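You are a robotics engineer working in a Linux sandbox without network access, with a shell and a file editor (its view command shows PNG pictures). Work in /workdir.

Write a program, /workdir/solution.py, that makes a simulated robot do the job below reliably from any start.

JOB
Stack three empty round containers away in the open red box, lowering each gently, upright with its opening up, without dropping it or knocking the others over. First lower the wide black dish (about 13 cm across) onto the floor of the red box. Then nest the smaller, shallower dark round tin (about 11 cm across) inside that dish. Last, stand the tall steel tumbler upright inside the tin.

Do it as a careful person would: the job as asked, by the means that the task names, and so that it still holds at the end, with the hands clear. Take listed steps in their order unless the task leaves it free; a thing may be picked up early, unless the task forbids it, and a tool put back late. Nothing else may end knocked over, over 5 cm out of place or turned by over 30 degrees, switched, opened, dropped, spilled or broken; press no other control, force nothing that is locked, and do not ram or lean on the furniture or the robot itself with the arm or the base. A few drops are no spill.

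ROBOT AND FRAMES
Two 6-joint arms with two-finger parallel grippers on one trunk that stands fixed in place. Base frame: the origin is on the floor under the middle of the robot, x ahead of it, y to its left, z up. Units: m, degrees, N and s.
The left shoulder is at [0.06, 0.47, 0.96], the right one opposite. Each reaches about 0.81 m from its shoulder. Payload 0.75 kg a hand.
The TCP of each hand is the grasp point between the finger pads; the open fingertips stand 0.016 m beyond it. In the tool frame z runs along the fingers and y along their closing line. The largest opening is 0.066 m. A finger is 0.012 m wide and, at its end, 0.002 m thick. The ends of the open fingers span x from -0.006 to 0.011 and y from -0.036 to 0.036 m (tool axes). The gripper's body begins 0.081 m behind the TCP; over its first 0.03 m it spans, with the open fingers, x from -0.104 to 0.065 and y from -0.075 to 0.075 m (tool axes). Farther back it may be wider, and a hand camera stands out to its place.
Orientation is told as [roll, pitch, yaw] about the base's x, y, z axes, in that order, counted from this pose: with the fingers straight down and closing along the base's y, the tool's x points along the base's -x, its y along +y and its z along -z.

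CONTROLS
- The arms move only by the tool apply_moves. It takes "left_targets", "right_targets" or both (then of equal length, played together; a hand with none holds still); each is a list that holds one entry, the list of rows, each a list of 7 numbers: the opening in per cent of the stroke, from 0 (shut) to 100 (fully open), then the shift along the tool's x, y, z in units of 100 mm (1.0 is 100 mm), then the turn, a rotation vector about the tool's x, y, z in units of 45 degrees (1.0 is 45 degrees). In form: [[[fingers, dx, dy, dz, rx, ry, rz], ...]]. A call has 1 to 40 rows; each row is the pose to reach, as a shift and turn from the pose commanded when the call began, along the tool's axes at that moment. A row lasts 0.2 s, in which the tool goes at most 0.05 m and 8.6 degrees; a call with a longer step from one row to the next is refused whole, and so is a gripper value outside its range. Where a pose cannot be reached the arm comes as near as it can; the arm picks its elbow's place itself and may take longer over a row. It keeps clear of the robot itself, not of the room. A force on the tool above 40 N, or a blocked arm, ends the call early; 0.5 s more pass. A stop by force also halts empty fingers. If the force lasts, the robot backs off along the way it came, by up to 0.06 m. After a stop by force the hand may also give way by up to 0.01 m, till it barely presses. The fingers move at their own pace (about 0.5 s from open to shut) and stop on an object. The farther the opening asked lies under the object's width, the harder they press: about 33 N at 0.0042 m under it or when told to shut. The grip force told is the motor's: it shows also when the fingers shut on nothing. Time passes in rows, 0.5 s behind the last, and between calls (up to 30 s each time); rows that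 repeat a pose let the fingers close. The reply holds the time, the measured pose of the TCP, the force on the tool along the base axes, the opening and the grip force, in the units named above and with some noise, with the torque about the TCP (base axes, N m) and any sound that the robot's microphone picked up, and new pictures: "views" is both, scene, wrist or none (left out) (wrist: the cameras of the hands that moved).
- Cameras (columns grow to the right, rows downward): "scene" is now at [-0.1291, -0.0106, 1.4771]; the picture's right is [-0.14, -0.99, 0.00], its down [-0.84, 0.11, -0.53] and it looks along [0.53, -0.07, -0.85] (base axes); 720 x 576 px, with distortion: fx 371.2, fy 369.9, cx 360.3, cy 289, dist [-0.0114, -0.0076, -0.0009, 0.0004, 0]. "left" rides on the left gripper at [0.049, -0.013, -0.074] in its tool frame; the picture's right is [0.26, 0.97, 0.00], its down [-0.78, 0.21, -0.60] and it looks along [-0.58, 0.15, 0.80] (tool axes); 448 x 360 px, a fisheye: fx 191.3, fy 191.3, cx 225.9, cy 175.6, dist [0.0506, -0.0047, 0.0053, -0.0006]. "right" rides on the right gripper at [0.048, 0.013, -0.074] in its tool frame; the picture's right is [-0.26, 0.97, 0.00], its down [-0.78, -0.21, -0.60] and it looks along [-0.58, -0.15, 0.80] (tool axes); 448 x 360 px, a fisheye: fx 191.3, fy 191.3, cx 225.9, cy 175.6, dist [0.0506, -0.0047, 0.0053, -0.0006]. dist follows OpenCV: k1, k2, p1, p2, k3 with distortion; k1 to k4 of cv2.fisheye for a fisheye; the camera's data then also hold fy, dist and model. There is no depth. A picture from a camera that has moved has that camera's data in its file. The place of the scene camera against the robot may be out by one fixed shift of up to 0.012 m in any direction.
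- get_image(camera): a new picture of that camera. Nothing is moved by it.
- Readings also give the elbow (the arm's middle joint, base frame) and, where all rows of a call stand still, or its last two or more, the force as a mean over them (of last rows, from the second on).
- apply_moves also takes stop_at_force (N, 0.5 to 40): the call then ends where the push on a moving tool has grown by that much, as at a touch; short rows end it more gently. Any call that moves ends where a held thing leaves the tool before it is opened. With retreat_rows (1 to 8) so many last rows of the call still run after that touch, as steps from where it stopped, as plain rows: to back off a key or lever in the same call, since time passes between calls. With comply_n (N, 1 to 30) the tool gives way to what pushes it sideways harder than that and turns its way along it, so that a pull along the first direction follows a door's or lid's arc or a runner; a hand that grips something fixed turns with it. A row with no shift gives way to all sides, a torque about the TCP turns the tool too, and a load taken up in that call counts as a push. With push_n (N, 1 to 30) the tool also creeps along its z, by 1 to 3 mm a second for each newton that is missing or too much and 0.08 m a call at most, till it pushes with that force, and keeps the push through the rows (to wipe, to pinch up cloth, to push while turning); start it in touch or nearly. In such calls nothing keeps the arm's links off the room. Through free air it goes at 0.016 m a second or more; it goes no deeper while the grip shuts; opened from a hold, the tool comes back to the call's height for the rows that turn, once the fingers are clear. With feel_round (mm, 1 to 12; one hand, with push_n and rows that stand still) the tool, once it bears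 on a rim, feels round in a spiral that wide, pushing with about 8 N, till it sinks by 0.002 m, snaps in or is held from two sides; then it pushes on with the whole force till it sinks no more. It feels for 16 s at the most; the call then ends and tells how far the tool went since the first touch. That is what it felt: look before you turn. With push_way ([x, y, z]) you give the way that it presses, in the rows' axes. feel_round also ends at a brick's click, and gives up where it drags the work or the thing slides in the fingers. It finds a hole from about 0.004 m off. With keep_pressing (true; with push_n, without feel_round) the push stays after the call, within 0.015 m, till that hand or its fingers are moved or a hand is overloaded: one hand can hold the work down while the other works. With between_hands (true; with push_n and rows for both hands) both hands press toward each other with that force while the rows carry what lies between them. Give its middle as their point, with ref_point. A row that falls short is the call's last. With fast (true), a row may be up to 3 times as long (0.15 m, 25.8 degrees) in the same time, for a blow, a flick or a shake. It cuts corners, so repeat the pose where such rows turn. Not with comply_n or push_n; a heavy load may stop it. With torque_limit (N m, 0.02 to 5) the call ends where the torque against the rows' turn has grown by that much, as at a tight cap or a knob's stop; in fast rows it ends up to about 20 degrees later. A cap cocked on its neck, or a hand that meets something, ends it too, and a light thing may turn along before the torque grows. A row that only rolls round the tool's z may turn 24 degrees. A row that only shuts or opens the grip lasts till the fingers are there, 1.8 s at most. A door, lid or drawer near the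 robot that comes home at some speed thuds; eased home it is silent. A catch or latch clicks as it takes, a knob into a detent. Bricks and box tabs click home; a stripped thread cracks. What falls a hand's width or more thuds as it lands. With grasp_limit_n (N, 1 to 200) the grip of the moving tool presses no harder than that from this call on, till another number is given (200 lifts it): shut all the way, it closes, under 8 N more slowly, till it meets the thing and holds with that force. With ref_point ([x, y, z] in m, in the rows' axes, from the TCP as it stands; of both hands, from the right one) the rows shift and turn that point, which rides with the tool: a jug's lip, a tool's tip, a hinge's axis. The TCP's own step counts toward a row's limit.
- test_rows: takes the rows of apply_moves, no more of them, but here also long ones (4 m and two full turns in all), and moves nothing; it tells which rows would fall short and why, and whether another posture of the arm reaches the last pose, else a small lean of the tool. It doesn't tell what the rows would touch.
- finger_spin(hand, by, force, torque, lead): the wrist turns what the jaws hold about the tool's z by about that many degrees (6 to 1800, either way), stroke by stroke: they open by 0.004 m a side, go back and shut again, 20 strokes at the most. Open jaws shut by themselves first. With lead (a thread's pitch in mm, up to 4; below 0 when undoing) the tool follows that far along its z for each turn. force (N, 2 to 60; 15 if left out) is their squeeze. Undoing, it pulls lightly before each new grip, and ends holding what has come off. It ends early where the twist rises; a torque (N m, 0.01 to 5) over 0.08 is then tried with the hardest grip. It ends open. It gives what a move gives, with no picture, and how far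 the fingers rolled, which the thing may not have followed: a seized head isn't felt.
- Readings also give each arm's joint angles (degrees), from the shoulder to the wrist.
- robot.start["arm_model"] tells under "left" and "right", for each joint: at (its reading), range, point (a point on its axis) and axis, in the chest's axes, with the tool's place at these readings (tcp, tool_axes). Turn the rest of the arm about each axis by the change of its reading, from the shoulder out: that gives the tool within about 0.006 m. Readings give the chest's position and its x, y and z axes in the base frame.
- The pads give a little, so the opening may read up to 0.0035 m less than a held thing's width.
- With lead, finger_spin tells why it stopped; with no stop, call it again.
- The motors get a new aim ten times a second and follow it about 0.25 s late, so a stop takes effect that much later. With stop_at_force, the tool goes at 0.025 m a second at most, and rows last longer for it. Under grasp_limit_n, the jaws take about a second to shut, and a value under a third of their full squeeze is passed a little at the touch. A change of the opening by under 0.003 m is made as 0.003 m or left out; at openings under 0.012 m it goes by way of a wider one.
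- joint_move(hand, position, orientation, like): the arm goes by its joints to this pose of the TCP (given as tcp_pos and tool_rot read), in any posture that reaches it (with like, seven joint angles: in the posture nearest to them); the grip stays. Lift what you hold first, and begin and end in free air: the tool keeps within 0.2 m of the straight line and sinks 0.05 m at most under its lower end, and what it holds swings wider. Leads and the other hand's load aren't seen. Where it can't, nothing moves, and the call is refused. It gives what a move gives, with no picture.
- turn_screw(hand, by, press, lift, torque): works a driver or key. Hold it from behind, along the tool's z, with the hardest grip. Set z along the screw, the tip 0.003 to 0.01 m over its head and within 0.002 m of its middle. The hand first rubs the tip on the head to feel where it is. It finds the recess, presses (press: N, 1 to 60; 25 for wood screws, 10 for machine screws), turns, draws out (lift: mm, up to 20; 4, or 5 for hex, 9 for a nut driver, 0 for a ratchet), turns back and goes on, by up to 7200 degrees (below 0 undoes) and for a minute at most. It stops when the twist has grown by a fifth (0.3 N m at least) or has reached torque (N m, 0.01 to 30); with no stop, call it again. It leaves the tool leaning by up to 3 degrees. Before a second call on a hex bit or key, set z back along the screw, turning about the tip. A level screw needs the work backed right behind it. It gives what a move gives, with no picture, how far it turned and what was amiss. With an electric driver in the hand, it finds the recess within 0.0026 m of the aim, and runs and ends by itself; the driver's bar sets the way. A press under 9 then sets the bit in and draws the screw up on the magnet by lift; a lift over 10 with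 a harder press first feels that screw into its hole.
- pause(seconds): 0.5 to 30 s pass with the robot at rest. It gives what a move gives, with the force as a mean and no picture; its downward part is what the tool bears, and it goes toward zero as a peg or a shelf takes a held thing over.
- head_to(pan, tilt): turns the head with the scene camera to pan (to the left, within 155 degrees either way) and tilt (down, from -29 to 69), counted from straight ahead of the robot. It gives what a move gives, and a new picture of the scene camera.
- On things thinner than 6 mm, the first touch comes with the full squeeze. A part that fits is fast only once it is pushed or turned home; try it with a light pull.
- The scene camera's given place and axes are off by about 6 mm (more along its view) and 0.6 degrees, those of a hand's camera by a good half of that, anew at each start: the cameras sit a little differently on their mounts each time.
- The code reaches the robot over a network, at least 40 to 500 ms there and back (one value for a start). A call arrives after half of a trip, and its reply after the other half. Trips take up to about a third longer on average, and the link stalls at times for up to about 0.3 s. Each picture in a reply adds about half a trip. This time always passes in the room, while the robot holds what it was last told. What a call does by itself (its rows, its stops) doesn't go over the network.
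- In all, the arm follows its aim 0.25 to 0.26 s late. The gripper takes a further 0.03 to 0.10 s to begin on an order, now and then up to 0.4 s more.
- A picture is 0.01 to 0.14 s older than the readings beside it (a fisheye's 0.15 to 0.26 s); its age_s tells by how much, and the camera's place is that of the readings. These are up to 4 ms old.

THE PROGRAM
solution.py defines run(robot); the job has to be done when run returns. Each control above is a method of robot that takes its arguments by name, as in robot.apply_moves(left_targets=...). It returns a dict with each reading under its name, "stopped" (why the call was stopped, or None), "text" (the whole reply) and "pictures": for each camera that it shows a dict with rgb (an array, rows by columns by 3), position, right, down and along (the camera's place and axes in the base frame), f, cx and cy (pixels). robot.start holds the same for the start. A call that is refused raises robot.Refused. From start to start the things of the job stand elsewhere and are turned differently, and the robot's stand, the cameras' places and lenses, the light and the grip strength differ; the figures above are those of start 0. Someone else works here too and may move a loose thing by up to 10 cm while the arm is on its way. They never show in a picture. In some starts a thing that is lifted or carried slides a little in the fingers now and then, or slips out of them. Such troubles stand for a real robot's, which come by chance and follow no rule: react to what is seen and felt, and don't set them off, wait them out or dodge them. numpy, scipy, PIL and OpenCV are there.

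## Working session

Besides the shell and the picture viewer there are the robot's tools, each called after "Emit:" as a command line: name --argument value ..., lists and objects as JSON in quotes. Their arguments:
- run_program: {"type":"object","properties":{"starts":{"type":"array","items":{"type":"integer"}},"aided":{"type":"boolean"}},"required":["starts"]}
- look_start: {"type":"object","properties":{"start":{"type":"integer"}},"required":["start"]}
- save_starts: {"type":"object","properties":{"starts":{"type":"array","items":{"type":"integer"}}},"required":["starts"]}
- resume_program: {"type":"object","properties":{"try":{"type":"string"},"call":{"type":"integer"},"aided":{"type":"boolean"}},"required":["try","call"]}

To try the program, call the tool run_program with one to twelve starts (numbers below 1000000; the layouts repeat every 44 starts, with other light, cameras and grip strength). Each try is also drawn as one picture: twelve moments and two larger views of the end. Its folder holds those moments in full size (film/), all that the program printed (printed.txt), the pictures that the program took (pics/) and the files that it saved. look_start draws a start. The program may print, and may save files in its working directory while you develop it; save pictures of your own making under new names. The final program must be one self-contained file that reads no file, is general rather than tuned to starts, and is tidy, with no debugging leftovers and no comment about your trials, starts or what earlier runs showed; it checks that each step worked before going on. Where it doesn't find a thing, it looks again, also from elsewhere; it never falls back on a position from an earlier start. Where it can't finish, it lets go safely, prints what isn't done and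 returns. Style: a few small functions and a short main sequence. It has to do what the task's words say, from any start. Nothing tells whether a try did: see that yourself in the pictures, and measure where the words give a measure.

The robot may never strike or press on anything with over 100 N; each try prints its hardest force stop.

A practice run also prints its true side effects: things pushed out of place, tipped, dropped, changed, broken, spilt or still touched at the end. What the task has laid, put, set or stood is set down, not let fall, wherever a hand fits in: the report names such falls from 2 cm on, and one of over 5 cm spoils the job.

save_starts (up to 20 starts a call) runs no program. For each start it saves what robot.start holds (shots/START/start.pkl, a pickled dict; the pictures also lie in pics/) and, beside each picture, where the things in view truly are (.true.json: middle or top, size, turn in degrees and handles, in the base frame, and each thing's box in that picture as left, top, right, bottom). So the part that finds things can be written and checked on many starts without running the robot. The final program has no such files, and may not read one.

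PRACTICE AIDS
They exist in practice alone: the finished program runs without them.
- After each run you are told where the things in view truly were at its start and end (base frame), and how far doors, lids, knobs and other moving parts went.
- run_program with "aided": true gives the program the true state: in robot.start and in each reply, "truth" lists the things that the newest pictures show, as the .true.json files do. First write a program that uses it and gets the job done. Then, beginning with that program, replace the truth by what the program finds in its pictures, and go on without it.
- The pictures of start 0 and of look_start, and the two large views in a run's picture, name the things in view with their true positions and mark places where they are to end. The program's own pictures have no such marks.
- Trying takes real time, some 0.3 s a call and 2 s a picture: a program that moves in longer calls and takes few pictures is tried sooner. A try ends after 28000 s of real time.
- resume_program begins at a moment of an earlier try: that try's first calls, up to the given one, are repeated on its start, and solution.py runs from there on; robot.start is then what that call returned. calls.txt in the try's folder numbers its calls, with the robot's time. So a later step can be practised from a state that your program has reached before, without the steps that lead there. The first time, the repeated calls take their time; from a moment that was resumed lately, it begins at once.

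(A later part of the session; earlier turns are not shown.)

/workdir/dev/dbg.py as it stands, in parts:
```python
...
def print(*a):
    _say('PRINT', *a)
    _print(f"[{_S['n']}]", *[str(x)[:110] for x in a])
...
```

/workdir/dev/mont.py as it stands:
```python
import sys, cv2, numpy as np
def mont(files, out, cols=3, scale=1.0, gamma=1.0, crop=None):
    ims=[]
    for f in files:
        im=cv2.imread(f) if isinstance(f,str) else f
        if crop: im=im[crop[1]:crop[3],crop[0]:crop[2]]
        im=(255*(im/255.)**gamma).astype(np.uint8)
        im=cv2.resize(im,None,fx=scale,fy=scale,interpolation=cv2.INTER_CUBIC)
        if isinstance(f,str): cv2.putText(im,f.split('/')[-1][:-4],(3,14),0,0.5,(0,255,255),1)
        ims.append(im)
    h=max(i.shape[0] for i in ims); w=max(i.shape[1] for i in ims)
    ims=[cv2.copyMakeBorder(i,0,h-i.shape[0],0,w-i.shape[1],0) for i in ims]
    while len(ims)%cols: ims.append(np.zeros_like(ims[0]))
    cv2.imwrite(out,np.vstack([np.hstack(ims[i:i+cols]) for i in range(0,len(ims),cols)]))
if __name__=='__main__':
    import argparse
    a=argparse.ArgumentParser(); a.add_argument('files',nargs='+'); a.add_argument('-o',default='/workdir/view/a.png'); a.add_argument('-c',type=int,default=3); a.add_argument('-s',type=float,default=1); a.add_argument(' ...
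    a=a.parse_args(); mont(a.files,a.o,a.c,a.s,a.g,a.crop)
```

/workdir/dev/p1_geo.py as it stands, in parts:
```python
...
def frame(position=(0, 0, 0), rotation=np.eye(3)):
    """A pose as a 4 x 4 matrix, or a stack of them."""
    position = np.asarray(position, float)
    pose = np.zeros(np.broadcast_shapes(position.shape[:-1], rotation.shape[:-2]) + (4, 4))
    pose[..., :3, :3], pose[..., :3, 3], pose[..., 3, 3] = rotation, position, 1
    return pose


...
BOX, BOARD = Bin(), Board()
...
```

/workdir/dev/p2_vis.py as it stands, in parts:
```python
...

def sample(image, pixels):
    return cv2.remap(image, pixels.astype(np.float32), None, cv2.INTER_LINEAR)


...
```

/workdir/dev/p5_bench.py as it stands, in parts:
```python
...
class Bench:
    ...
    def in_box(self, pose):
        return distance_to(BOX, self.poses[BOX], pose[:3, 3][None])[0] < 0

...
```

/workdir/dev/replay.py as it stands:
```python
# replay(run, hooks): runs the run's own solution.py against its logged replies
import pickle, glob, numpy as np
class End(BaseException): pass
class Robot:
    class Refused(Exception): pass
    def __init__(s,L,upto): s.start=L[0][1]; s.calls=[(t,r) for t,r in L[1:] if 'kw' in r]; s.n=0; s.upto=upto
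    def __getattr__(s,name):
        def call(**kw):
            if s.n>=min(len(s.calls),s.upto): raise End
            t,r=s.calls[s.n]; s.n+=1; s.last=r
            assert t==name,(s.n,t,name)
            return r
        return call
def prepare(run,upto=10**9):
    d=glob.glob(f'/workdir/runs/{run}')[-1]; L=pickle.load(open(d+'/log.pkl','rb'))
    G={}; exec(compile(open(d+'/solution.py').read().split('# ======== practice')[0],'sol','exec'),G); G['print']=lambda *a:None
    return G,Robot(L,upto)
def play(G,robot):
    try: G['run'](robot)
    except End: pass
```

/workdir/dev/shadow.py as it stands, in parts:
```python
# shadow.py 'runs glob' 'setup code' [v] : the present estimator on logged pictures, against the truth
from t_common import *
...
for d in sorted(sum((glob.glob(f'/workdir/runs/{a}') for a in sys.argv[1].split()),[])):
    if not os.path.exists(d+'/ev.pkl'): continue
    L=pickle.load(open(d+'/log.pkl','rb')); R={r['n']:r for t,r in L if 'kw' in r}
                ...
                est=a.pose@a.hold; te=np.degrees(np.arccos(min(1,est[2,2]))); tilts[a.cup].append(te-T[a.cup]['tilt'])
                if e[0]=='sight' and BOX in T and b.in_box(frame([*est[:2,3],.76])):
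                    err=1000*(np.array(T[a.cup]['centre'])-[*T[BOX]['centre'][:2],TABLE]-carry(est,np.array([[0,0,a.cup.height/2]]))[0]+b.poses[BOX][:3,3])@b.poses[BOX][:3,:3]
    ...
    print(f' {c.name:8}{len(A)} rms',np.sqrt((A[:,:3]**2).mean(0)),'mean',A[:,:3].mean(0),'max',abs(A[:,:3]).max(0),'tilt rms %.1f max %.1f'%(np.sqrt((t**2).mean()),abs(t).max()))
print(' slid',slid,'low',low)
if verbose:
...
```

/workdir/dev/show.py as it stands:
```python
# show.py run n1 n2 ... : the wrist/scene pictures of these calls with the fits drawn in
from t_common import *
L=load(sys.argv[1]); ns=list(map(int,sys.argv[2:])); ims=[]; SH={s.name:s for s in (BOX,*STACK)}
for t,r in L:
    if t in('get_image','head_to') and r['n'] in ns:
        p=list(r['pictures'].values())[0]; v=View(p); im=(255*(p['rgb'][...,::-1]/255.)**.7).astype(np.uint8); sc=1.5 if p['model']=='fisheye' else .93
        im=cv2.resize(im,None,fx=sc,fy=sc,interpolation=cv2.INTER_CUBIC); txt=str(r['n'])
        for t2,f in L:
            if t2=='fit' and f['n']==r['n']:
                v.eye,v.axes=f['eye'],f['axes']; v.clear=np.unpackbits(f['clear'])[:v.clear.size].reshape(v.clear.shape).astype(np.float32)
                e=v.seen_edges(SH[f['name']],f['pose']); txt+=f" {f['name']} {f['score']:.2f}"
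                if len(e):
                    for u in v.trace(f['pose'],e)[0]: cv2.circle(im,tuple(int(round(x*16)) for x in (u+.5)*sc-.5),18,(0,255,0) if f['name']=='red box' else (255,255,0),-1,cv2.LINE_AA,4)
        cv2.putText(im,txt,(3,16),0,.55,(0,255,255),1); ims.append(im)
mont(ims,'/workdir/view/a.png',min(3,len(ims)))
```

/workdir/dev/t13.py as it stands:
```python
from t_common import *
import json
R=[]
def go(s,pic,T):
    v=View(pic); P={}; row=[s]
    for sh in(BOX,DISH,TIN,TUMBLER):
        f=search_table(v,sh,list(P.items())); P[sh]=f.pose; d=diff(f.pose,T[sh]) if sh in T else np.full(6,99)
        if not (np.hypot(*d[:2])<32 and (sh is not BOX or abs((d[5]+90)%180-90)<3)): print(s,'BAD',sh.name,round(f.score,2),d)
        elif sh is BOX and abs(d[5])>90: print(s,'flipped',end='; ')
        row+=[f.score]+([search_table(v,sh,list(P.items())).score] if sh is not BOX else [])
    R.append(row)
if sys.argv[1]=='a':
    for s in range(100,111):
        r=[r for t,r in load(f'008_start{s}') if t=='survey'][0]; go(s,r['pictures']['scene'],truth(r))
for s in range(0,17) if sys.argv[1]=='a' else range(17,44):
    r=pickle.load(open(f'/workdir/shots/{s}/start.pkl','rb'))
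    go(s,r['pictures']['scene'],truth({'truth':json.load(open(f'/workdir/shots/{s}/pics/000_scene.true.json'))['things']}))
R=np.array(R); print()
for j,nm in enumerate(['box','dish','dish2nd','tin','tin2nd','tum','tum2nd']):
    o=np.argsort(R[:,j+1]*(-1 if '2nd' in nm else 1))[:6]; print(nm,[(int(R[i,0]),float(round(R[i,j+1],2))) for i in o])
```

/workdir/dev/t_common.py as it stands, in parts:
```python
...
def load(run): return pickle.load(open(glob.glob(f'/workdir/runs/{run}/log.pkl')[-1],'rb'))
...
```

```bash
cd /workdir/dev; python summ.py '017*' | cut -c1-420; awk -F'[][]' '$2>=150 && $2<=235' ../runs/017_start41/trace.txt | cut -c1-240
```

```text
017_start11 
  [17]r.dish <23: the right hand does not see the dish.> 
  [27]r.dish B cl14 s365 (-4,2,2 t0/1) z-3 tau-5 L0.87/1.97 CT0.94 
  [72]r.tin B cl12 s422 (-4,2,4 t0/5) z1 tau-5 L0.91/0.24 CT0.94 
  [122]r.tumbler B cl19 s413 (-8,0,-7 t1/1) z9 tau-6 L0.97/13.06 CT0.80
017_start13 
  [19]r.dish B cl14 s582 (-2,-2,7 t0/5) z-2 tau-7 L0.78/0.67 CT0.81 
  [65]l.tin B cl9 s570 (1,3,6 t0/5) z-1 tau-7 L0.83/1.56 CT0.97 
  [112]l.tumbler B cl18 s523 (-3,-1,3 t0/1) z-0 tau-6 L0.74/3.99 CT0.78
017_start20 
  [18]r.dish B cl11 s557 (5,2,16 t0/9) z-7 tau-6 L0.95/0.35 CT0.92 
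  [68]l.tin B cl7 s565 (1,-1,4 t1/5) z2 tau-5 L0.81/1.67 CT0.91 
  [114]l.tumbler B cl12 s550 (-3,-3,3 t4/1) z1 tau-7 L0.75/2.02 CT0.78
017_start3 
  [18]r.dish <28: the fingers did not get the wall of the> 
  [33]r.dish B cl9 s552 (8,-4,12 t0/9) z-2 tau-5 L0.6/17.01 CT0.94 
  [80]l.tin B cl7 s574 (4,0,3 t4/8) z9 tau-5 L0.8/5.28 CT0.91 
  [127]l.tumbler B cl31 s573 (5,-1,1 t4/1) z3 tau-5 L0.84/12.16 CT0.72
017_start37 
  [21]r.dish <28: the right hand does not see the dish.> 
  [33]r.dish T s415 (-11,8,8 t0/1) z-9 tau-6 L0.93/-3.05 
  [80]l.dish B cl8 s550 (-3,0,12 t2/10) z-1 tau-5 L0.84/1.12 CT0.96 
  [128]l.tin B cl9 s574 (5,1,4 t4/8) z7 tau-6 L0.9/5.52 CT0.95 
  [172]l.tumbler B cl33 s560 (5,-1,-2 t0/1) z5 tau-6 L0.96/8.28 CT0.81
017_start39 
  [20]r.dish B cl14 s565 (3,3,3 t1/0) z-3 tau-6 L0.83/-1.4 CT0.85 
  [66]l.tin B cl9 s566 (-0,-1,-2 t2/4) z8 tau-5 L0.93/8.03 CT0.94 
  [109]l.tumbler B cl19 s543 (0,-4,4 t2/0) z0 tau-5 L0.78/1.6 CT0.83
017_start41 
  [15]r.dish <27: the fingers did not get the wall of the> 
  [33]r.dish B cl12 s542 (4,3,5 t0/0) z-5 tau-7 L0.74/3.44 CT0.78 
  [80]l.tin T s466 (-5,-4,-1 t1/0) z2 tau-5 L0.85/-3.34 
  [122]r.tin B cl7 s494 (-1,-1,1 t2/5) z6 tau-6 L0.78/4. CT0.89 
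  [168]l.tumbler B cl30 s564 <189: the tumbler has turned in the fingers.> T s537 (-5,1,10 t2/0) z-10 tau-6 L0.74/-0.71 
  [228]r.tumbler B cl27 s522 (2,4,3 t1/1) z1 tau-7 L0.81/8.29 CT0.84
017_start8 
  [21]r.dish B cl9 s583 (6,-1,2 t1/0) z-2 tau-5 L0.8/0.53 CT0.92 
  [69]l.tin B cl12 s547 (-1,1,0 t0/5) z5 tau-8 L0.91/3.14 CT0.92 
  [115]l.tumbler <121: the left hand does not see the tumbler.> 
  [124]l.tumbler B cl32 s533 (3,-1,12 t2/1) z-8 tau-6 L0.78/2.92 CT0.72
[150]  lower to 65.00 got 64.49 calls 4 off [-0.4  0.4] w 3.40 tau -1.72 held true-est (box axes) [ 0.8  0.1 -2.5] tilt true 5 est 4.81 w 3.40
[151]   hold 0.95 0.95 change [ 0.1  0.1 -0.5  0.2 -0.0 -0.0] held true-est (box axes) [ 0.3 -0.7 -2.3] tilt true 5 est 4.62 w 3.40
[160]  lower to 3.21 got 6.08 calls 9 off [0.7 0.8] w 3.60 tau -6.26 held true-est (box axes) [-0.6 -0.8  1.1] tilt true 2 est 5.02 w 3.60
[161]  grip 14 w 9.50 moved [ 0.6  0.0 -3.3]
[162]  go r [400.8 -76.4 825.4] calls 1 off [ 0.9  1.2  4.2  0.6 -0.5 -0.5] lean 0.00
[164]  go r [401.5 -75.2 918.3] calls 1 off [-0.4  0.8 -0.3  0.1 -0.1 -0.1] lean 0.00
[165]  grip 100 w 66.10 moved [-0.4  0.6  1.3]
[165] LEFT tin 0.78 4.00
[166]   sight r red box 1.00 71 seen [ 0.1  0.6  1.2 -0.0  0.5  0.1] err [15.0 -3.1  0.6  3.5  0.5 -0.7]
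[166] CHECK tin True 0.89 137 top in box [ 7.1  3.1 12.2] tilt 1.10 true [7.9 3.4 8.0] 0
[167]  go r [ 280.0 -580.0 1080.0] calls 1 off [-3.3 -1.1 -4.4  1.4 -0.2 -0.7] lean 0.00
[168] SURVEY red box [ 374.2 -119.2] off [16.2  3.8] tumbler [485.1 413.4] off [17.1 15.4] dish [ 371.6 -113.8] off [15.6  0.2] tin [ 371.4 -112.0] off [16.4  3.0] yaw 87.47 edge 0.31 board [544.3 656.6]
[168] PICK left tumbler [454.9 432.6 855.0] tooltilt 30.24 stretch 341.26 cl -12.34 q [-18.0  24.0 111.0  45.0  38.0  77.0] cpu 0.09
[170]  go l [454.9 432.6 934.3] calls 2 off [-0.1  1.3  0.7  0.4  0.2 -0.1] lean 0.00
[171]  grip 45 w 30.10 moved [ 0.3 -0.2 -0.7]
[173]   sight l tumbler 0.79 149 seen [ 1.8 -3.1 -4.8 -1.5  1.3  0.0] err [ 9.8 11.4  6.0 -0.3 -1.7 -1.9]
[174]  go l [454.9 432.6 910.0] calls 1 off [ 0.8 -1.5  1.1  0.1  0.1 -0.3] lean 0.00
[175]   sight l tumbler 0.77 149 seen [ 0.0 -0.5 -3.1  0.3 -0.4  0.0] err [10.1 11.9  7.9 -0.5 -1.6 -1.9]
[179]  lower to 0.00 got 0.54 calls 4 off [ 0.8 -0.2] w 30.10 tau -1.91
[180]  grip 0 w 8.10 moved [ 0.5 -0.5 -0.7]
[182]   hold 0.71 0.86 change [-6.1 -0.1  8.1 -0.2 -0.0 -0.0] held true-est (box axes) [-10.9   3.0  10.5] tilt true 3 est 1.61 w 7.90
[183]  go l [ 459.7  432.4 1011.9] calls 1 off [-1.4 -1.4  0.5 -0.2 -0.2 -0.3] lean 0.00
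[184]   hold 0.80 0.75 change [-0.3 -0.3 -0.0 -0.0 -0.0 -0.0] held true-est (box axes) [-10.8   2.5  10.5] tilt true 3 est 1.71 w 7.90
[184] PLACE BOX [7.1 3.1 8.7] left tumbler [389.7 -81.5 874.0] tooltilt 30.22 stretch 564.29 cl 30.46 q [-62.0  57.0  48.0  13.0  46.0 147.0] dip 0.00
[186]  go l [ 389.7  -81.5 1012.7] calls 2 off [-0.9  0.1 -1.9  0.2  0.2 -0.4] lean 1.00
[188]   plumb change [ 2.1 10.3  1.9] held true-est (box axes) [ 2.1  7.4 11.4] tilt true 3 est 11.20 w 7.70
[189]   hold 0.21 0.59 change [0.0 0.0 0.0 0.0 0.0 0.0] held true-est (box axes) [ 1.4  8.2 12.8] tilt true 3 est 11.22 w 7.70
[189]   sight l red box 0.93 49 seen [-0.3  6.3  2.5 -0.5 -1.2 -1.0] err [10.2  9.2  5.9 -0.9 -1.8 -1.1] held true-est (box axes) [ 4.6  8.6 14.6] tilt true 3 est 11.16 w 7.70
[189] PRINT Starting afresh: the tumbler has turned in the fingers.
[190]  go l [ 388.8  -81.7 1015.1] calls 1 off [-1.0 -1.1 -1.1  0.1  0.0  0.0] lean 0.50
[193]  go l [ 400.0  450.0 1080.0] calls 3 off [-3.0 -1.6  3.2 -0.1 -0.2  0.1] lean 0.00
[194] SURVEY red box [ 374.2 -119.3] off [16.2  3.7] dish [ 371.5 -113.8] off [15.5  0.2] tin [ 371.4 -112.0] off [16.4  3.0] yaw 87.48 edge 0.31 board [544.3 656.6]
[194] PLACE table [178.2  28.1  -0.0] left tumbler [318.5  63.5 864.2] tooltilt 20.63 stretch 537.37 cl -14.94 q [-64.0  51.0  59.0  17.0  83.0  31.0] dip 0.00
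[196]  go l [ 318.5   63.5 1011.3] calls 2 off [-2.1  0.1 -1.4  0.1 -0.3 -0.1] lean 0.00
[198]   plumb change [-6.0  1.0 -2.0] held true-est (box axes) [-6.3  3.1  7.9] tilt true 4 est 6.63 w 5.00
[199]   hold 0.44 0.62 change [-0.2 -1.6 -0.4  0.9  0.2  0.1] held true-est (box axes) [-6.7  2.9 10.3] tilt true 4 est 5.74 w 5.00
[201]  lower to 115.00 got 114.69 calls 2 off [ 0.1 -1.0] w 5.00 tau -2.04 held true-est (box axes) [-5.4  1.4 11.5] tilt true 5 est 0.32 w 5.00
[202]   hold 0.55 0.70 change [ 0.3 -1.3 -0.5  0.8  0.2  0.1] held true-est (box axes) [-7.1  0.6 11.0] tilt true 5 est 1.32 w 5.00
[206]  lower to 65.00 got 64.21 calls 4 off [-0.0  0.6] w 5.00 tau -1.96 held true-est (box axes) [-5.4  0.6 10.8] tilt true 4 est 0.36 w 5.00
[207]   hold 0.62 0.71 change [ 0.7 -1.1 -0.7  0.7  0.2  0.1] held true-est (box axes) [-7.3  0.3  9.8] tilt true 4 est 1.05 w 5.00
[219]  lower to -15.00 got -9.51 calls 12 off [ 1.3 -0.0] w 5.00 tau -6.11 held true-est (box axes) [-5.1  1.1 10.4] tilt true 2 est 0.43 w 5.00
[220]  grip 30 w 20.00 moved [-0.4  0.3  0.3]
[222]  go l [319.5  64.8 885.6] calls 2 off [ 0.8 -0.6  3.4 -0.2 -0.1 -0.1] lean 0.00
[224]  go l [320.2  65.7 914.7] calls 1 off [-0.4 -0.2 -0.8  0.0 -0.1  0.2] lean 0.00
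[225]  grip 100 w 66.10 moved [ 0.3 -0.7  3.6]
[225] LEFT tumbler 0.74 -0.71
[227]  go l [ 280.0  580.0 1080.0] calls 2 off [ 0.9  0.2 -0.9 -0.2  0.1 -0.1] lean 0.00
[228] SURVEY red box [ 374.2 -119.2] off [16.2  3.8] tumbler [353.2  56.3] off [16.2  3.3] dish [ 371.6 -113.7] off [15.6  0.3] tin [ 371.5 -112.0] off [16.5  3.0] yaw 87.45 edge 0.31 board [544.3 656.6]
[228] PICK right tumbler [317.8  53.5 855.6] tooltilt 10.76 stretch 549.46 cl -16.32 q [ 63.0  57.0  47.0   2.0  65.0 -35.0] cpu 0.12
[230]  go r [317.8  53.5 936.9] calls 2 off [-0.1  0.8  1.7 -0.0  0.2  0.1] lean 0.00
[231]  grip 45 w 30.10 moved [-0.1  1.2 -0.8]
[233]   sight r tumbler 0.80 156 seen [-2.8 -5.4  0.6  0.5 -1.2  0.0] err [18.8  2.3  0.6  4.2  1.1 -0.4]
[234]  go r [317.8  53.5 910.6] calls 1 off [ 1.5 -0.9  1.8  0.3  0.2  0.3] lean 0.00
[235]   sight r tumbler 0.79 137 seen [ 1.1  1.8 -2.6 -0.6  0.0 -0.0] err [18.0  0.9  1.9  4.3  0.8 -0.3]
```

View /workdir/runs/017_start41/film.png

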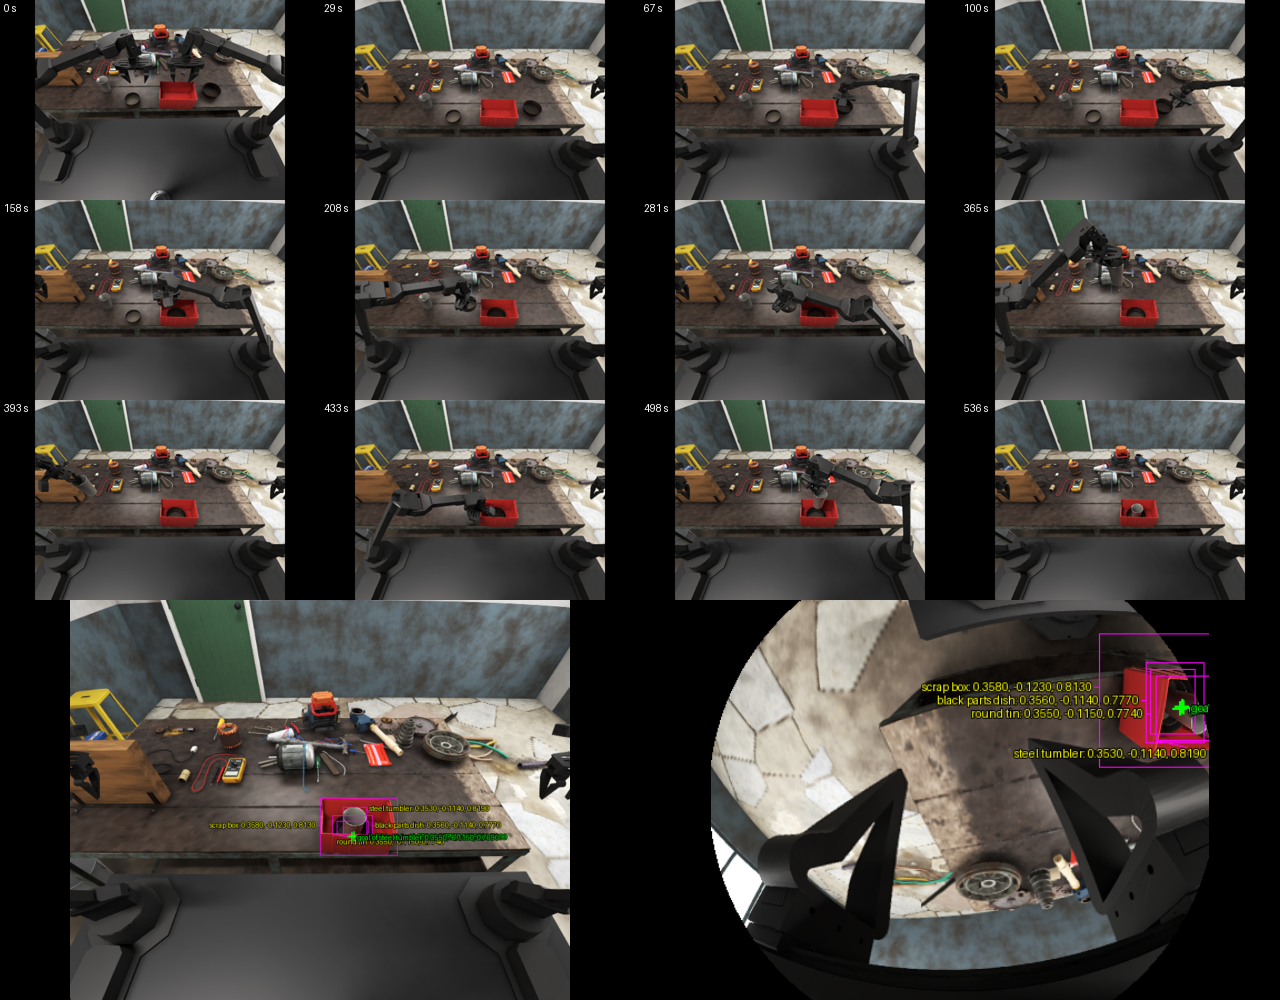

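```bash
cd /workdir/dev; python show.py 017_start41 175 182 184 189 199 207
```

```text
(no output)
```

View /workdir/view/a.png

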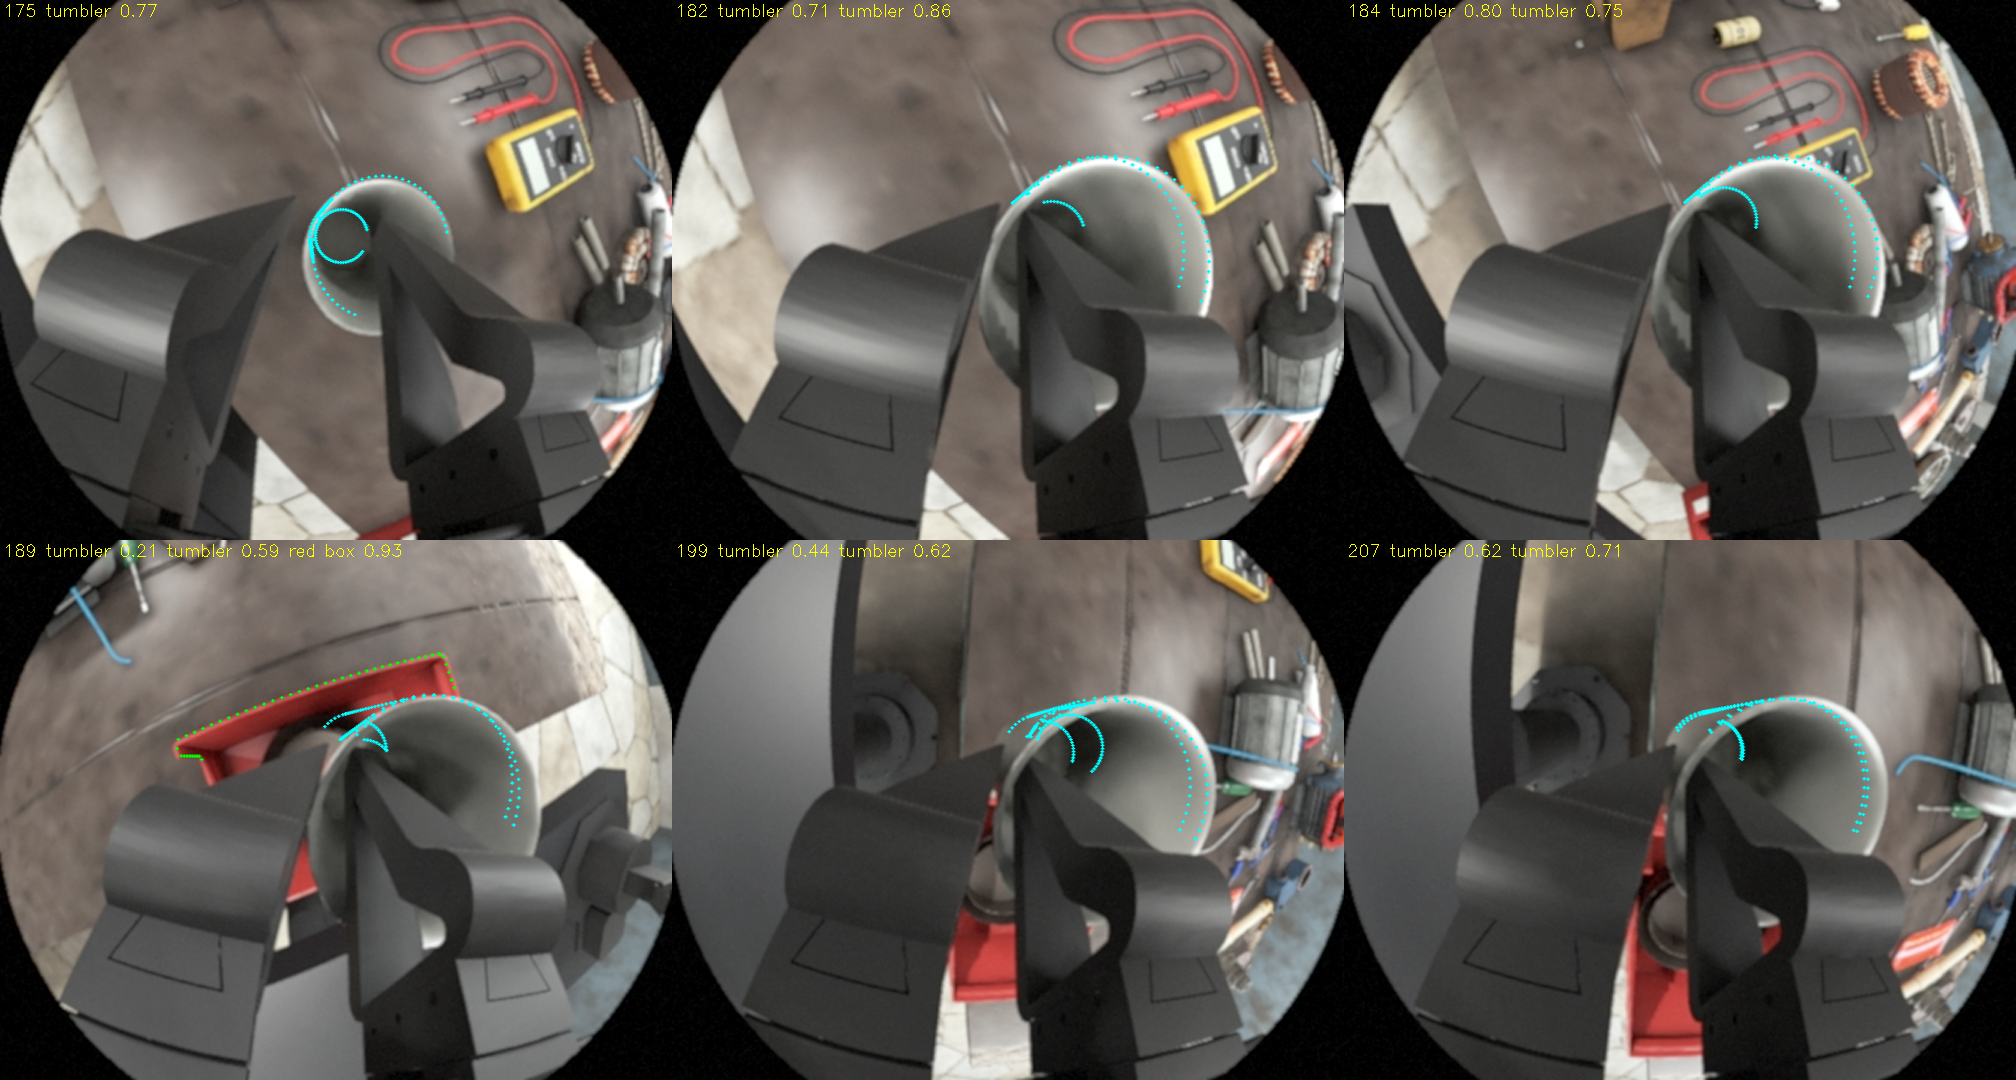

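```bash
cd /workdir/dev; cat > t37.py <<'EOF'
from t_common import *
ims=[]
for run,n in [('017_start41',175),('017_start41',184),('017_start41',207),('016_start30',126),('016_start36',164),('015_start22',203)]:
    r=[r for t,r in load(run) if t=='get_image' and r['n']==n][0]; p=list(r['pictures'].values())[0]
    im=p['rgb'][80:260,120:390,::-1] if 'left' in r['pictures'] else p['rgb'][80:260,60:330,::-1]
    ims.append(cv2.resize(im,None,fx=2.4,fy=2.4,interpolation=cv2.INTER_CUBIC))
mont(ims,'/workdir/view/a.png',3)
EOF
python t37.py; python events.py '017*'
```

```text
/workdir/runs/017_start11 169 169
/workdir/runs/017_start13 157 156
/workdir/runs/017_start20 160 159
/workdir/runs/017_start3 171 171
/workdir/runs/017_start37 215 214
/workdir/runs/017_start39 153 152
/workdir/runs/017_start41 272 273
/workdir/runs/017_start8 171 171
```

View /workdir/view/a.png

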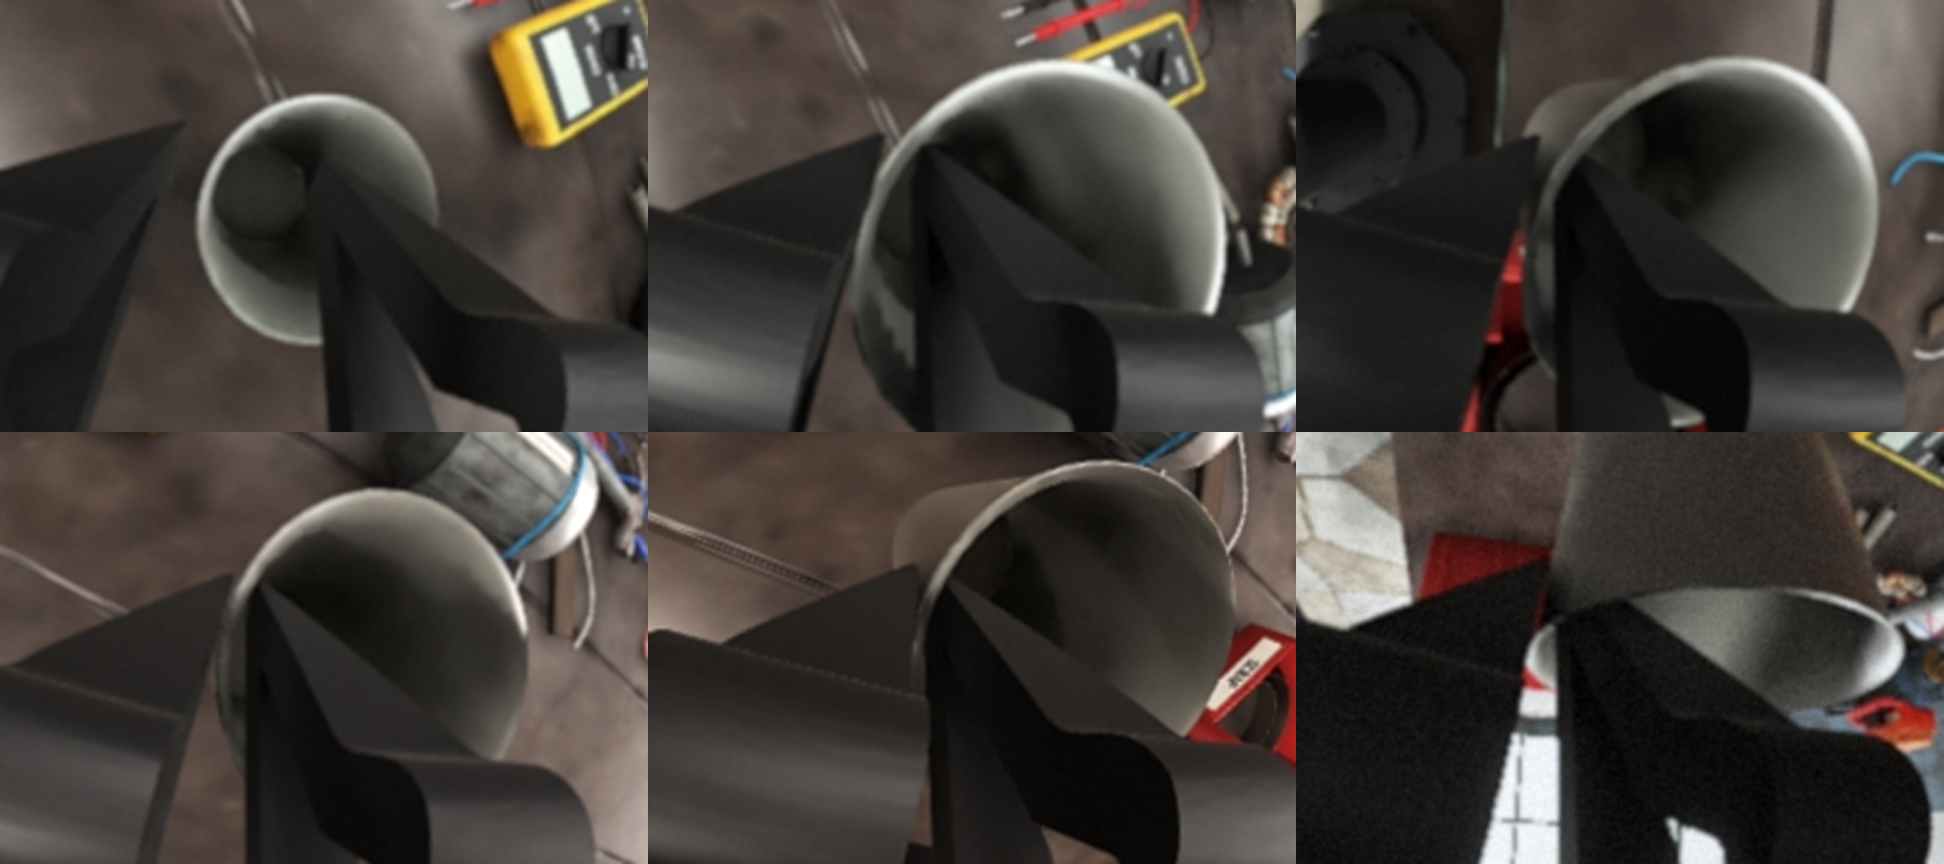

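```bash
cd /workdir/dev; cp -r p[1-7]_*.py bak016/; python - <<'EOF'
s=open('shadow.py').read()
s=s.replace("if e[0]=='sight' and BOX in T and b.in_box(frame([*est[:2,3],.76])):","if e[0]=='sight' and BOX in T:")
s=s.replace("print(' slid',slid,'low',low)","print(' slid',slid,'low',[x for x in low if 'measured' not in x[2]][:12])")
s=s.replace("if not os.path.exists(d+'/ev.pkl'): continue","if not os.path.exists(d+'/ev.pkl') or d.endswith('015_start21'): continue")
open('shadow.py','w').write(s)
EOF
cat > hp.py <<'EOF'
def edge_map(image, noise):
    image = cv2.GaussianBlur(image, (0, 0), 0.6)
    gx, gy = cv2.Sobel(image, -1, 1, 0) / 8, cv2.Sobel(image, -1, 0, 1) / 8
    if noise < 0.02:
        gx, gy = gx - AL * cv2.GaussianBlur(gx, (0, 0), SG), gy - AL * cv2.GaussianBlur(gy, (0, 0), SG)
    power = cv2.GaussianBlur(gx * gx + gy * gy, (0, 0), 2.5) + noise ** 2
    return np.dstack([gx * gx - gy * gy, 2 * gx * gy]) / (2.5 * power[..., None])
EOF
cat > hp2.py <<'EOF'
def edge_map(image, noise):
    image = cv2.GaussianBlur(image, (0, 0), 0.6)
    gx, gy = cv2.Sobel(image, -1, 1, 0) / 8, cv2.Sobel(image, -1, 0, 1) / 8
    power = cv2.GaussianBlur(gx * gx + gy * gy, (0, 0), SG) + (noise*NF if noise<.02 else noise) ** 2
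    return np.dstack([gx * gx - gy * gy, 2 * gx * gy]) / (SG * power[..., None])
EOF
export OMP_NUM_THREADS=1; time (python shadow.py '015* 016* 017*' 'pass' > /tmp/a.txt & python shadow.py '015* 016* 017*' 'AL=.8;SG=3;exec(open("hp.py").read())' > /tmp/b.txt; wait); cat /tmp/a.txt /tmp/b.txt | cut -c1-400
```

```text
pass
 dish    23 rms [4.1 3.3 2.9] mean [-0.2  0.7  0.1] max [13.9  9.4  7.6] tilt rms 1.9 max 4.0
 tin     26 rms [2.  1.9 1.8] mean [ 0.1 -0.1 -1. ] max [4.9 5.3 4.1] tilt rms 1.0 max 2.5
 tumbler 24 rms [4.1 3.1 4.1] mean [-0.1  0.3  1.8] max [ 9.8 12.  11.2] tilt rms 2.6 max 10.6
 slid [('015_start22', 207), ('016_start30', 76), ('016_start36', 162), ('017_start37', 192), ('017_start41', 189), ('017_start41', 199)] low [('015_start22', 24, 't see the dish'), ('016_start7', 23, 't see the dish'), ('017_start11', 23, 't see the dish'), ('017_start37', 28, 't see the dish'), ('017_start8', 121, 'ee the tumbler')]
AL=.8;SG=3;exec(open("hp.py").read())
 dish    23 rms [4.3 3.5 2.9] mean [-0.3  0.6 -0.1] max [13.7  9.5  7. ] tilt rms 1.8 max 3.9
 tin     26 rms [2.  1.9 1.9] mean [ 0.2 -0.  -1.1] max [4.9 5.4 3.9] tilt rms 1.0 max 2.9
 tumbler 24 rms [3.  2.  3.2] mean [0.1 0.3 0.8] max [6.6 5.6 7.2] tilt rms 1.8 max 7.0
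 slid [('015_start22', 207), ('016_start21', 178), ('016_start36', 162), ('017_start11', 149), ('017_start3', 153), ('017_start37', 192), ('017_start8', 144)] low [('015_start22', 24, 't see the dish'), ('016_start7', 23, 't see the dish'), ('017_start11', 23, 't see the dish'), ('017_start37', 28, 't see the dish'), ('017_start8', 121, 'ee the tumbler')]
real	1m48.862s
user	3m34.862s
sys	0m1.171s
```

```bash
cd /workdir/dev; export OMP_NUM_THREADS=1; for p in "1 4 1 2.5" ".8 2 1 6"; do set -- $p; (python shadow.py '015* 016* 017*' "AL=$1;SG=$2;exec(open('hp.py').read())" > /tmp/a.txt & python shadow.py '015* 016* 017*' "AL=$3;SG=$4;exec(open('hp.py').read())" > /tmp/b.txt; wait); cat /tmp/a.txt /tmp/b.txt | cut -c1-200; done
```

```text
AL=1;SG=4;exec(open('hp.py').read())
 dish    23 rms [4.3 3.7 2.8] mean [-0.3  0.5  0.1] max [13.6  9.7  6.3] tilt rms 1.8 max 3.6
 tin     26 rms [1.9 1.9 1.9] mean [ 0.1 -0.  -1.2] max [4.9 5.6 4. ] tilt rms 1.0 max 3.0
 tumbler 24 rms [3.3 1.8 2.7] mean [-0.2  0.1  1.2] max [6.6 5.  5.6] tilt rms 1.9 max 7.5
 slid [('015_start22', 207), ('016_start21', 178), ('016_start36', 162), ('017_start11', 149), ('017_start37', 192), ('017_start8', 144)] low [('015_start22', 24, 't see the dish'), ('016_start7', 23,
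AL=1;SG=2.5;exec(open('hp.py').read())
 dish    23 rms [4.1 3.7 2.8] mean [-0.2  0.6  0. ] max [13.5  9.7  6. ] tilt rms 1.8 max 3.6
 tin     26 rms [1.9 2.  1.9] mean [ 0.1 -0.  -1.2] max [4.7 6.1 4.6] tilt rms 0.9 max 2.4
 tumbler 24 rms [3.6 2.  3. ] mean [ 0.4 -0.   1.1] max [8.2 4.8 5.6] tilt rms 2.0 max 8.7
 slid [('015_start22', 207), ('016_start21', 178), ('016_start36', 162), ('017_start37', 192), ('017_start39', 129), ('017_start8', 144)] low [('015_start22', 24, 't see the dish'), ('016_start7', 23,
AL=.8;SG=2;exec(open('hp.py').read())
 dish    23 rms [4.4 3.5 2.8] mean [-0.3  0.7 -0.1] max [13.7  9.5  6.1] tilt rms 1.8 max 4.0
 tin     26 rms [2.  1.9 1.9] mean [ 0.1 -0.  -1.1] max [4.7 5.6 4. ] tilt rms 1.0 max 2.7
 tumbler 24 rms [3.1 1.7 2.7] mean [-0.3  0.1  1.3] max [6.7 4.5 4.8] tilt rms 1.8 max 8.3
 slid [('015_start22', 207), ('016_start21', 178), ('016_start36', 162), ('017_start11', 141), ('017_start11', 149), ('017_start37', 192), ('017_start39', 129), ('017_start41', 202), ('017_start8', 14
AL=1;SG=6;exec(open('hp.py').read())
 dish    23 rms [4.3 3.6 3.1] mean [-0.2  0.6  0.2] max [13.7  9.6  6.5] tilt rms 1.8 max 4.0
 tin     26 rms [2.  2.  1.9] mean [ 0.1  0.  -1.2] max [4.8 5.6 3.9] tilt rms 1.0 max 2.9
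 tumbler 24 rms [3.8 2.  2.7] mean [ 0.2 -0.1  1. ] max [10.8  5.7  4.9] tilt rms 1.8 max 6.8
 slid [('015_start23', 132), ('016_start21', 178), ('016_start30', 76), ('016_start36', 162), ('017_start11', 149), ('017_start37', 192), ('017_start8', 144)] low [('015_start22', 24, 't see the dish'
```

```bash
cd /workdir/dev; export OMP_NUM_THREADS=1; python - <<'EOF'
s=open('p2_vis.py').read()
old=s[s.index("def edge_map"):s.index("def sample")]
new='''def edge_map(image, noise):
    """The gradient, less that of soft shading, with its angle doubled and scaled so that any clean edge gives about 1."""
    image = cv2.GaussianBlur(image, (0, 0), 0.6) - 0.9 * cv2.GaussianBlur(image, (0, 0), 3)
    gx, gy = cv2.Sobel(image, -1, 1, 0) / 8, cv2.Sobel(image, -1, 0, 1) / 8
    power = cv2.GaussianBlur(gx * gx + gy * gy, (0, 0), 2.5) + noise ** 2
    return np.dstack([gx * gx - gy * gy, 2 * gx * gy]) / (2.5 * power[..., None])


'''
open('p2_vis.py','w').write(s.replace(old,new))
EOF
(python shadow.py '015* 016* 017*' "pass" > /tmp/a.txt & python shadow.py '015* 016* 017*' "noplumb=1" > /tmp/b.txt; wait); cat /tmp/a.txt /tmp/b.txt | cut -c1-300; (python t13.py a > /tmp/a.txt & python t13.py b > /tmp/b.txt; wait); cat /tmp/a.txt /tmp/b.txt
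```

```text
pass
 dish    23 rms [4.4 3.6 2.6] mean [-0.3  0.4  0.1] max [13.6  9.6  6.3] tilt rms 1.7 max 3.6
 tin     26 rms [2.  1.8 2.5] mean [ 0.1  0.2 -1.5] max [4.8 5.5 8. ] tilt rms 1.0 max 3.3
 tumbler 24 rms [3. 2. 3.] mean [-0.1  0.2  1.1] max [6.7 5.6 6.9] tilt rms 2.0 max 7.9
 slid [('015_start22', 207), ('016_start21', 178), ('016_start36', 162), ('017_start11', 138), ('017_start11', 141), ('017_start11', 149), ('017_start37', 192), ('017_start8', 144)] low [('015_start22', 24, 't see the dish'), ('016_start7', 23, 't see the dish'), ('017_start11', 23, 't see the dish'
noplumb=1
 dish    23 rms [4.4 3.6 2.6] mean [-0.3  0.4  0.1] max [13.6  9.6  6.3] tilt rms 1.7 max 3.6
 tin     26 rms [2.  1.8 2.5] mean [ 0.1  0.2 -1.5] max [4.8 5.5 8. ] tilt rms 1.0 max 3.3
 tumbler 24 rms [3.3 2.4 2.8] mean [ 0.3 -0.   0.6] max [6.1 6.3 5.3] tilt rms 2.4 max 10.0
 slid [('016_start36', 162), ('017_start11', 138), ('017_start11', 141)] low [('015_start22', 24, 't see the dish'), ('016_start7', 23, 't see the dish'), ('017_start11', 23, 't see the dish'), ('017_start37', 28, 't see the dish'), ('017_start8', 121, 'ee the tumbler')]
104 flipped; 106 flipped; 2 BAD tumbler 0.45 [-195.1 -193.2    0.    -0.    -0.    15.3]
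6 flipped; 10 flipped; 13 BAD tumbler 0.48 [ -22.6 -362.8   -0.     0.    -0.   -11.2]
14 BAD tumbler 0.55 [ 122.7 -192.9   -0.    -0.    -0.     4.1]
15 BAD red box 0.68 [ 38.2 -16.7   0.    0.    0.    1.2]
15 BAD dish 0.79 [ 26.1 -30.1   0.   -0.   -0.  -31.2]

box [(106, 0.66), (10, 0.66), (13, 0.67), (5, 0.68), (15, 0.68), (11, 0.69)]
dish [(11, 0.76), (5, 0.76), (14, 0.78), (15, 0.79), (2, 0.85), (10, 0.86)]
dish2nd [(8, 0.58), (105, 0.55), (14, 0.55), (0, 0.55), (102, 0.54), (2, 0.54)]
tin [(5, 0.79), (7, 0.8), (109, 0.82), (100, 0.82), (12, 0.82), (8, 0.82)]
tin2nd [(9, 0.54), (3, 0.52), (8, 0.5), (107, 0.5), (10, 0.5), (108, 0.49)]
tum [(2, 0.45), (13, 0.48), (14, 0.55), (10, 0.66), (100, 0.69), (12, 0.7)]
tum2nd [(107, 0.56), (0, 0.55), (1, 0.54), (105, 0.5), (108, 0.49), (12, 0.49)]
18 flipped; 30 flipped; 30 BAD tumbler 0.44 [  14.  -113.3    0.     0.     0.    10. ]
36 flipped; 
box [(36, 0.68), (29, 0.69), (18, 0.71), (42, 0.73), (26, 0.78), (43, 0.78)]
dish [(18, 0.82), (43, 0.82), (39, 0.83), (26, 0.83), (35, 0.84), (29, 0.86)]
dish2nd [(19, 0.53), (33, 0.53), (40, 0.53), (43, 0.51), (26, 0.51), (20, 0.51)]
tin [(25, 0.72), (23, 0.74), (33, 0.77), (40, 0.79), (34, 0.81), (43, 0.81)]
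tin2nd [(35, 0.53), (36, 0.53), (17, 0.52), (19, 0.52), (20, 0.49), (27, 0.48)]
tum [(30, 0.44), (18, 0.46), (32, 0.51), (36, 0.55), (33, 0.55), (40, 0.59)]
tum2nd [(29, 0.55), (26, 0.55), (28, 0.55), (17, 0.54), (31, 0.52), (24, 0.51)]
```

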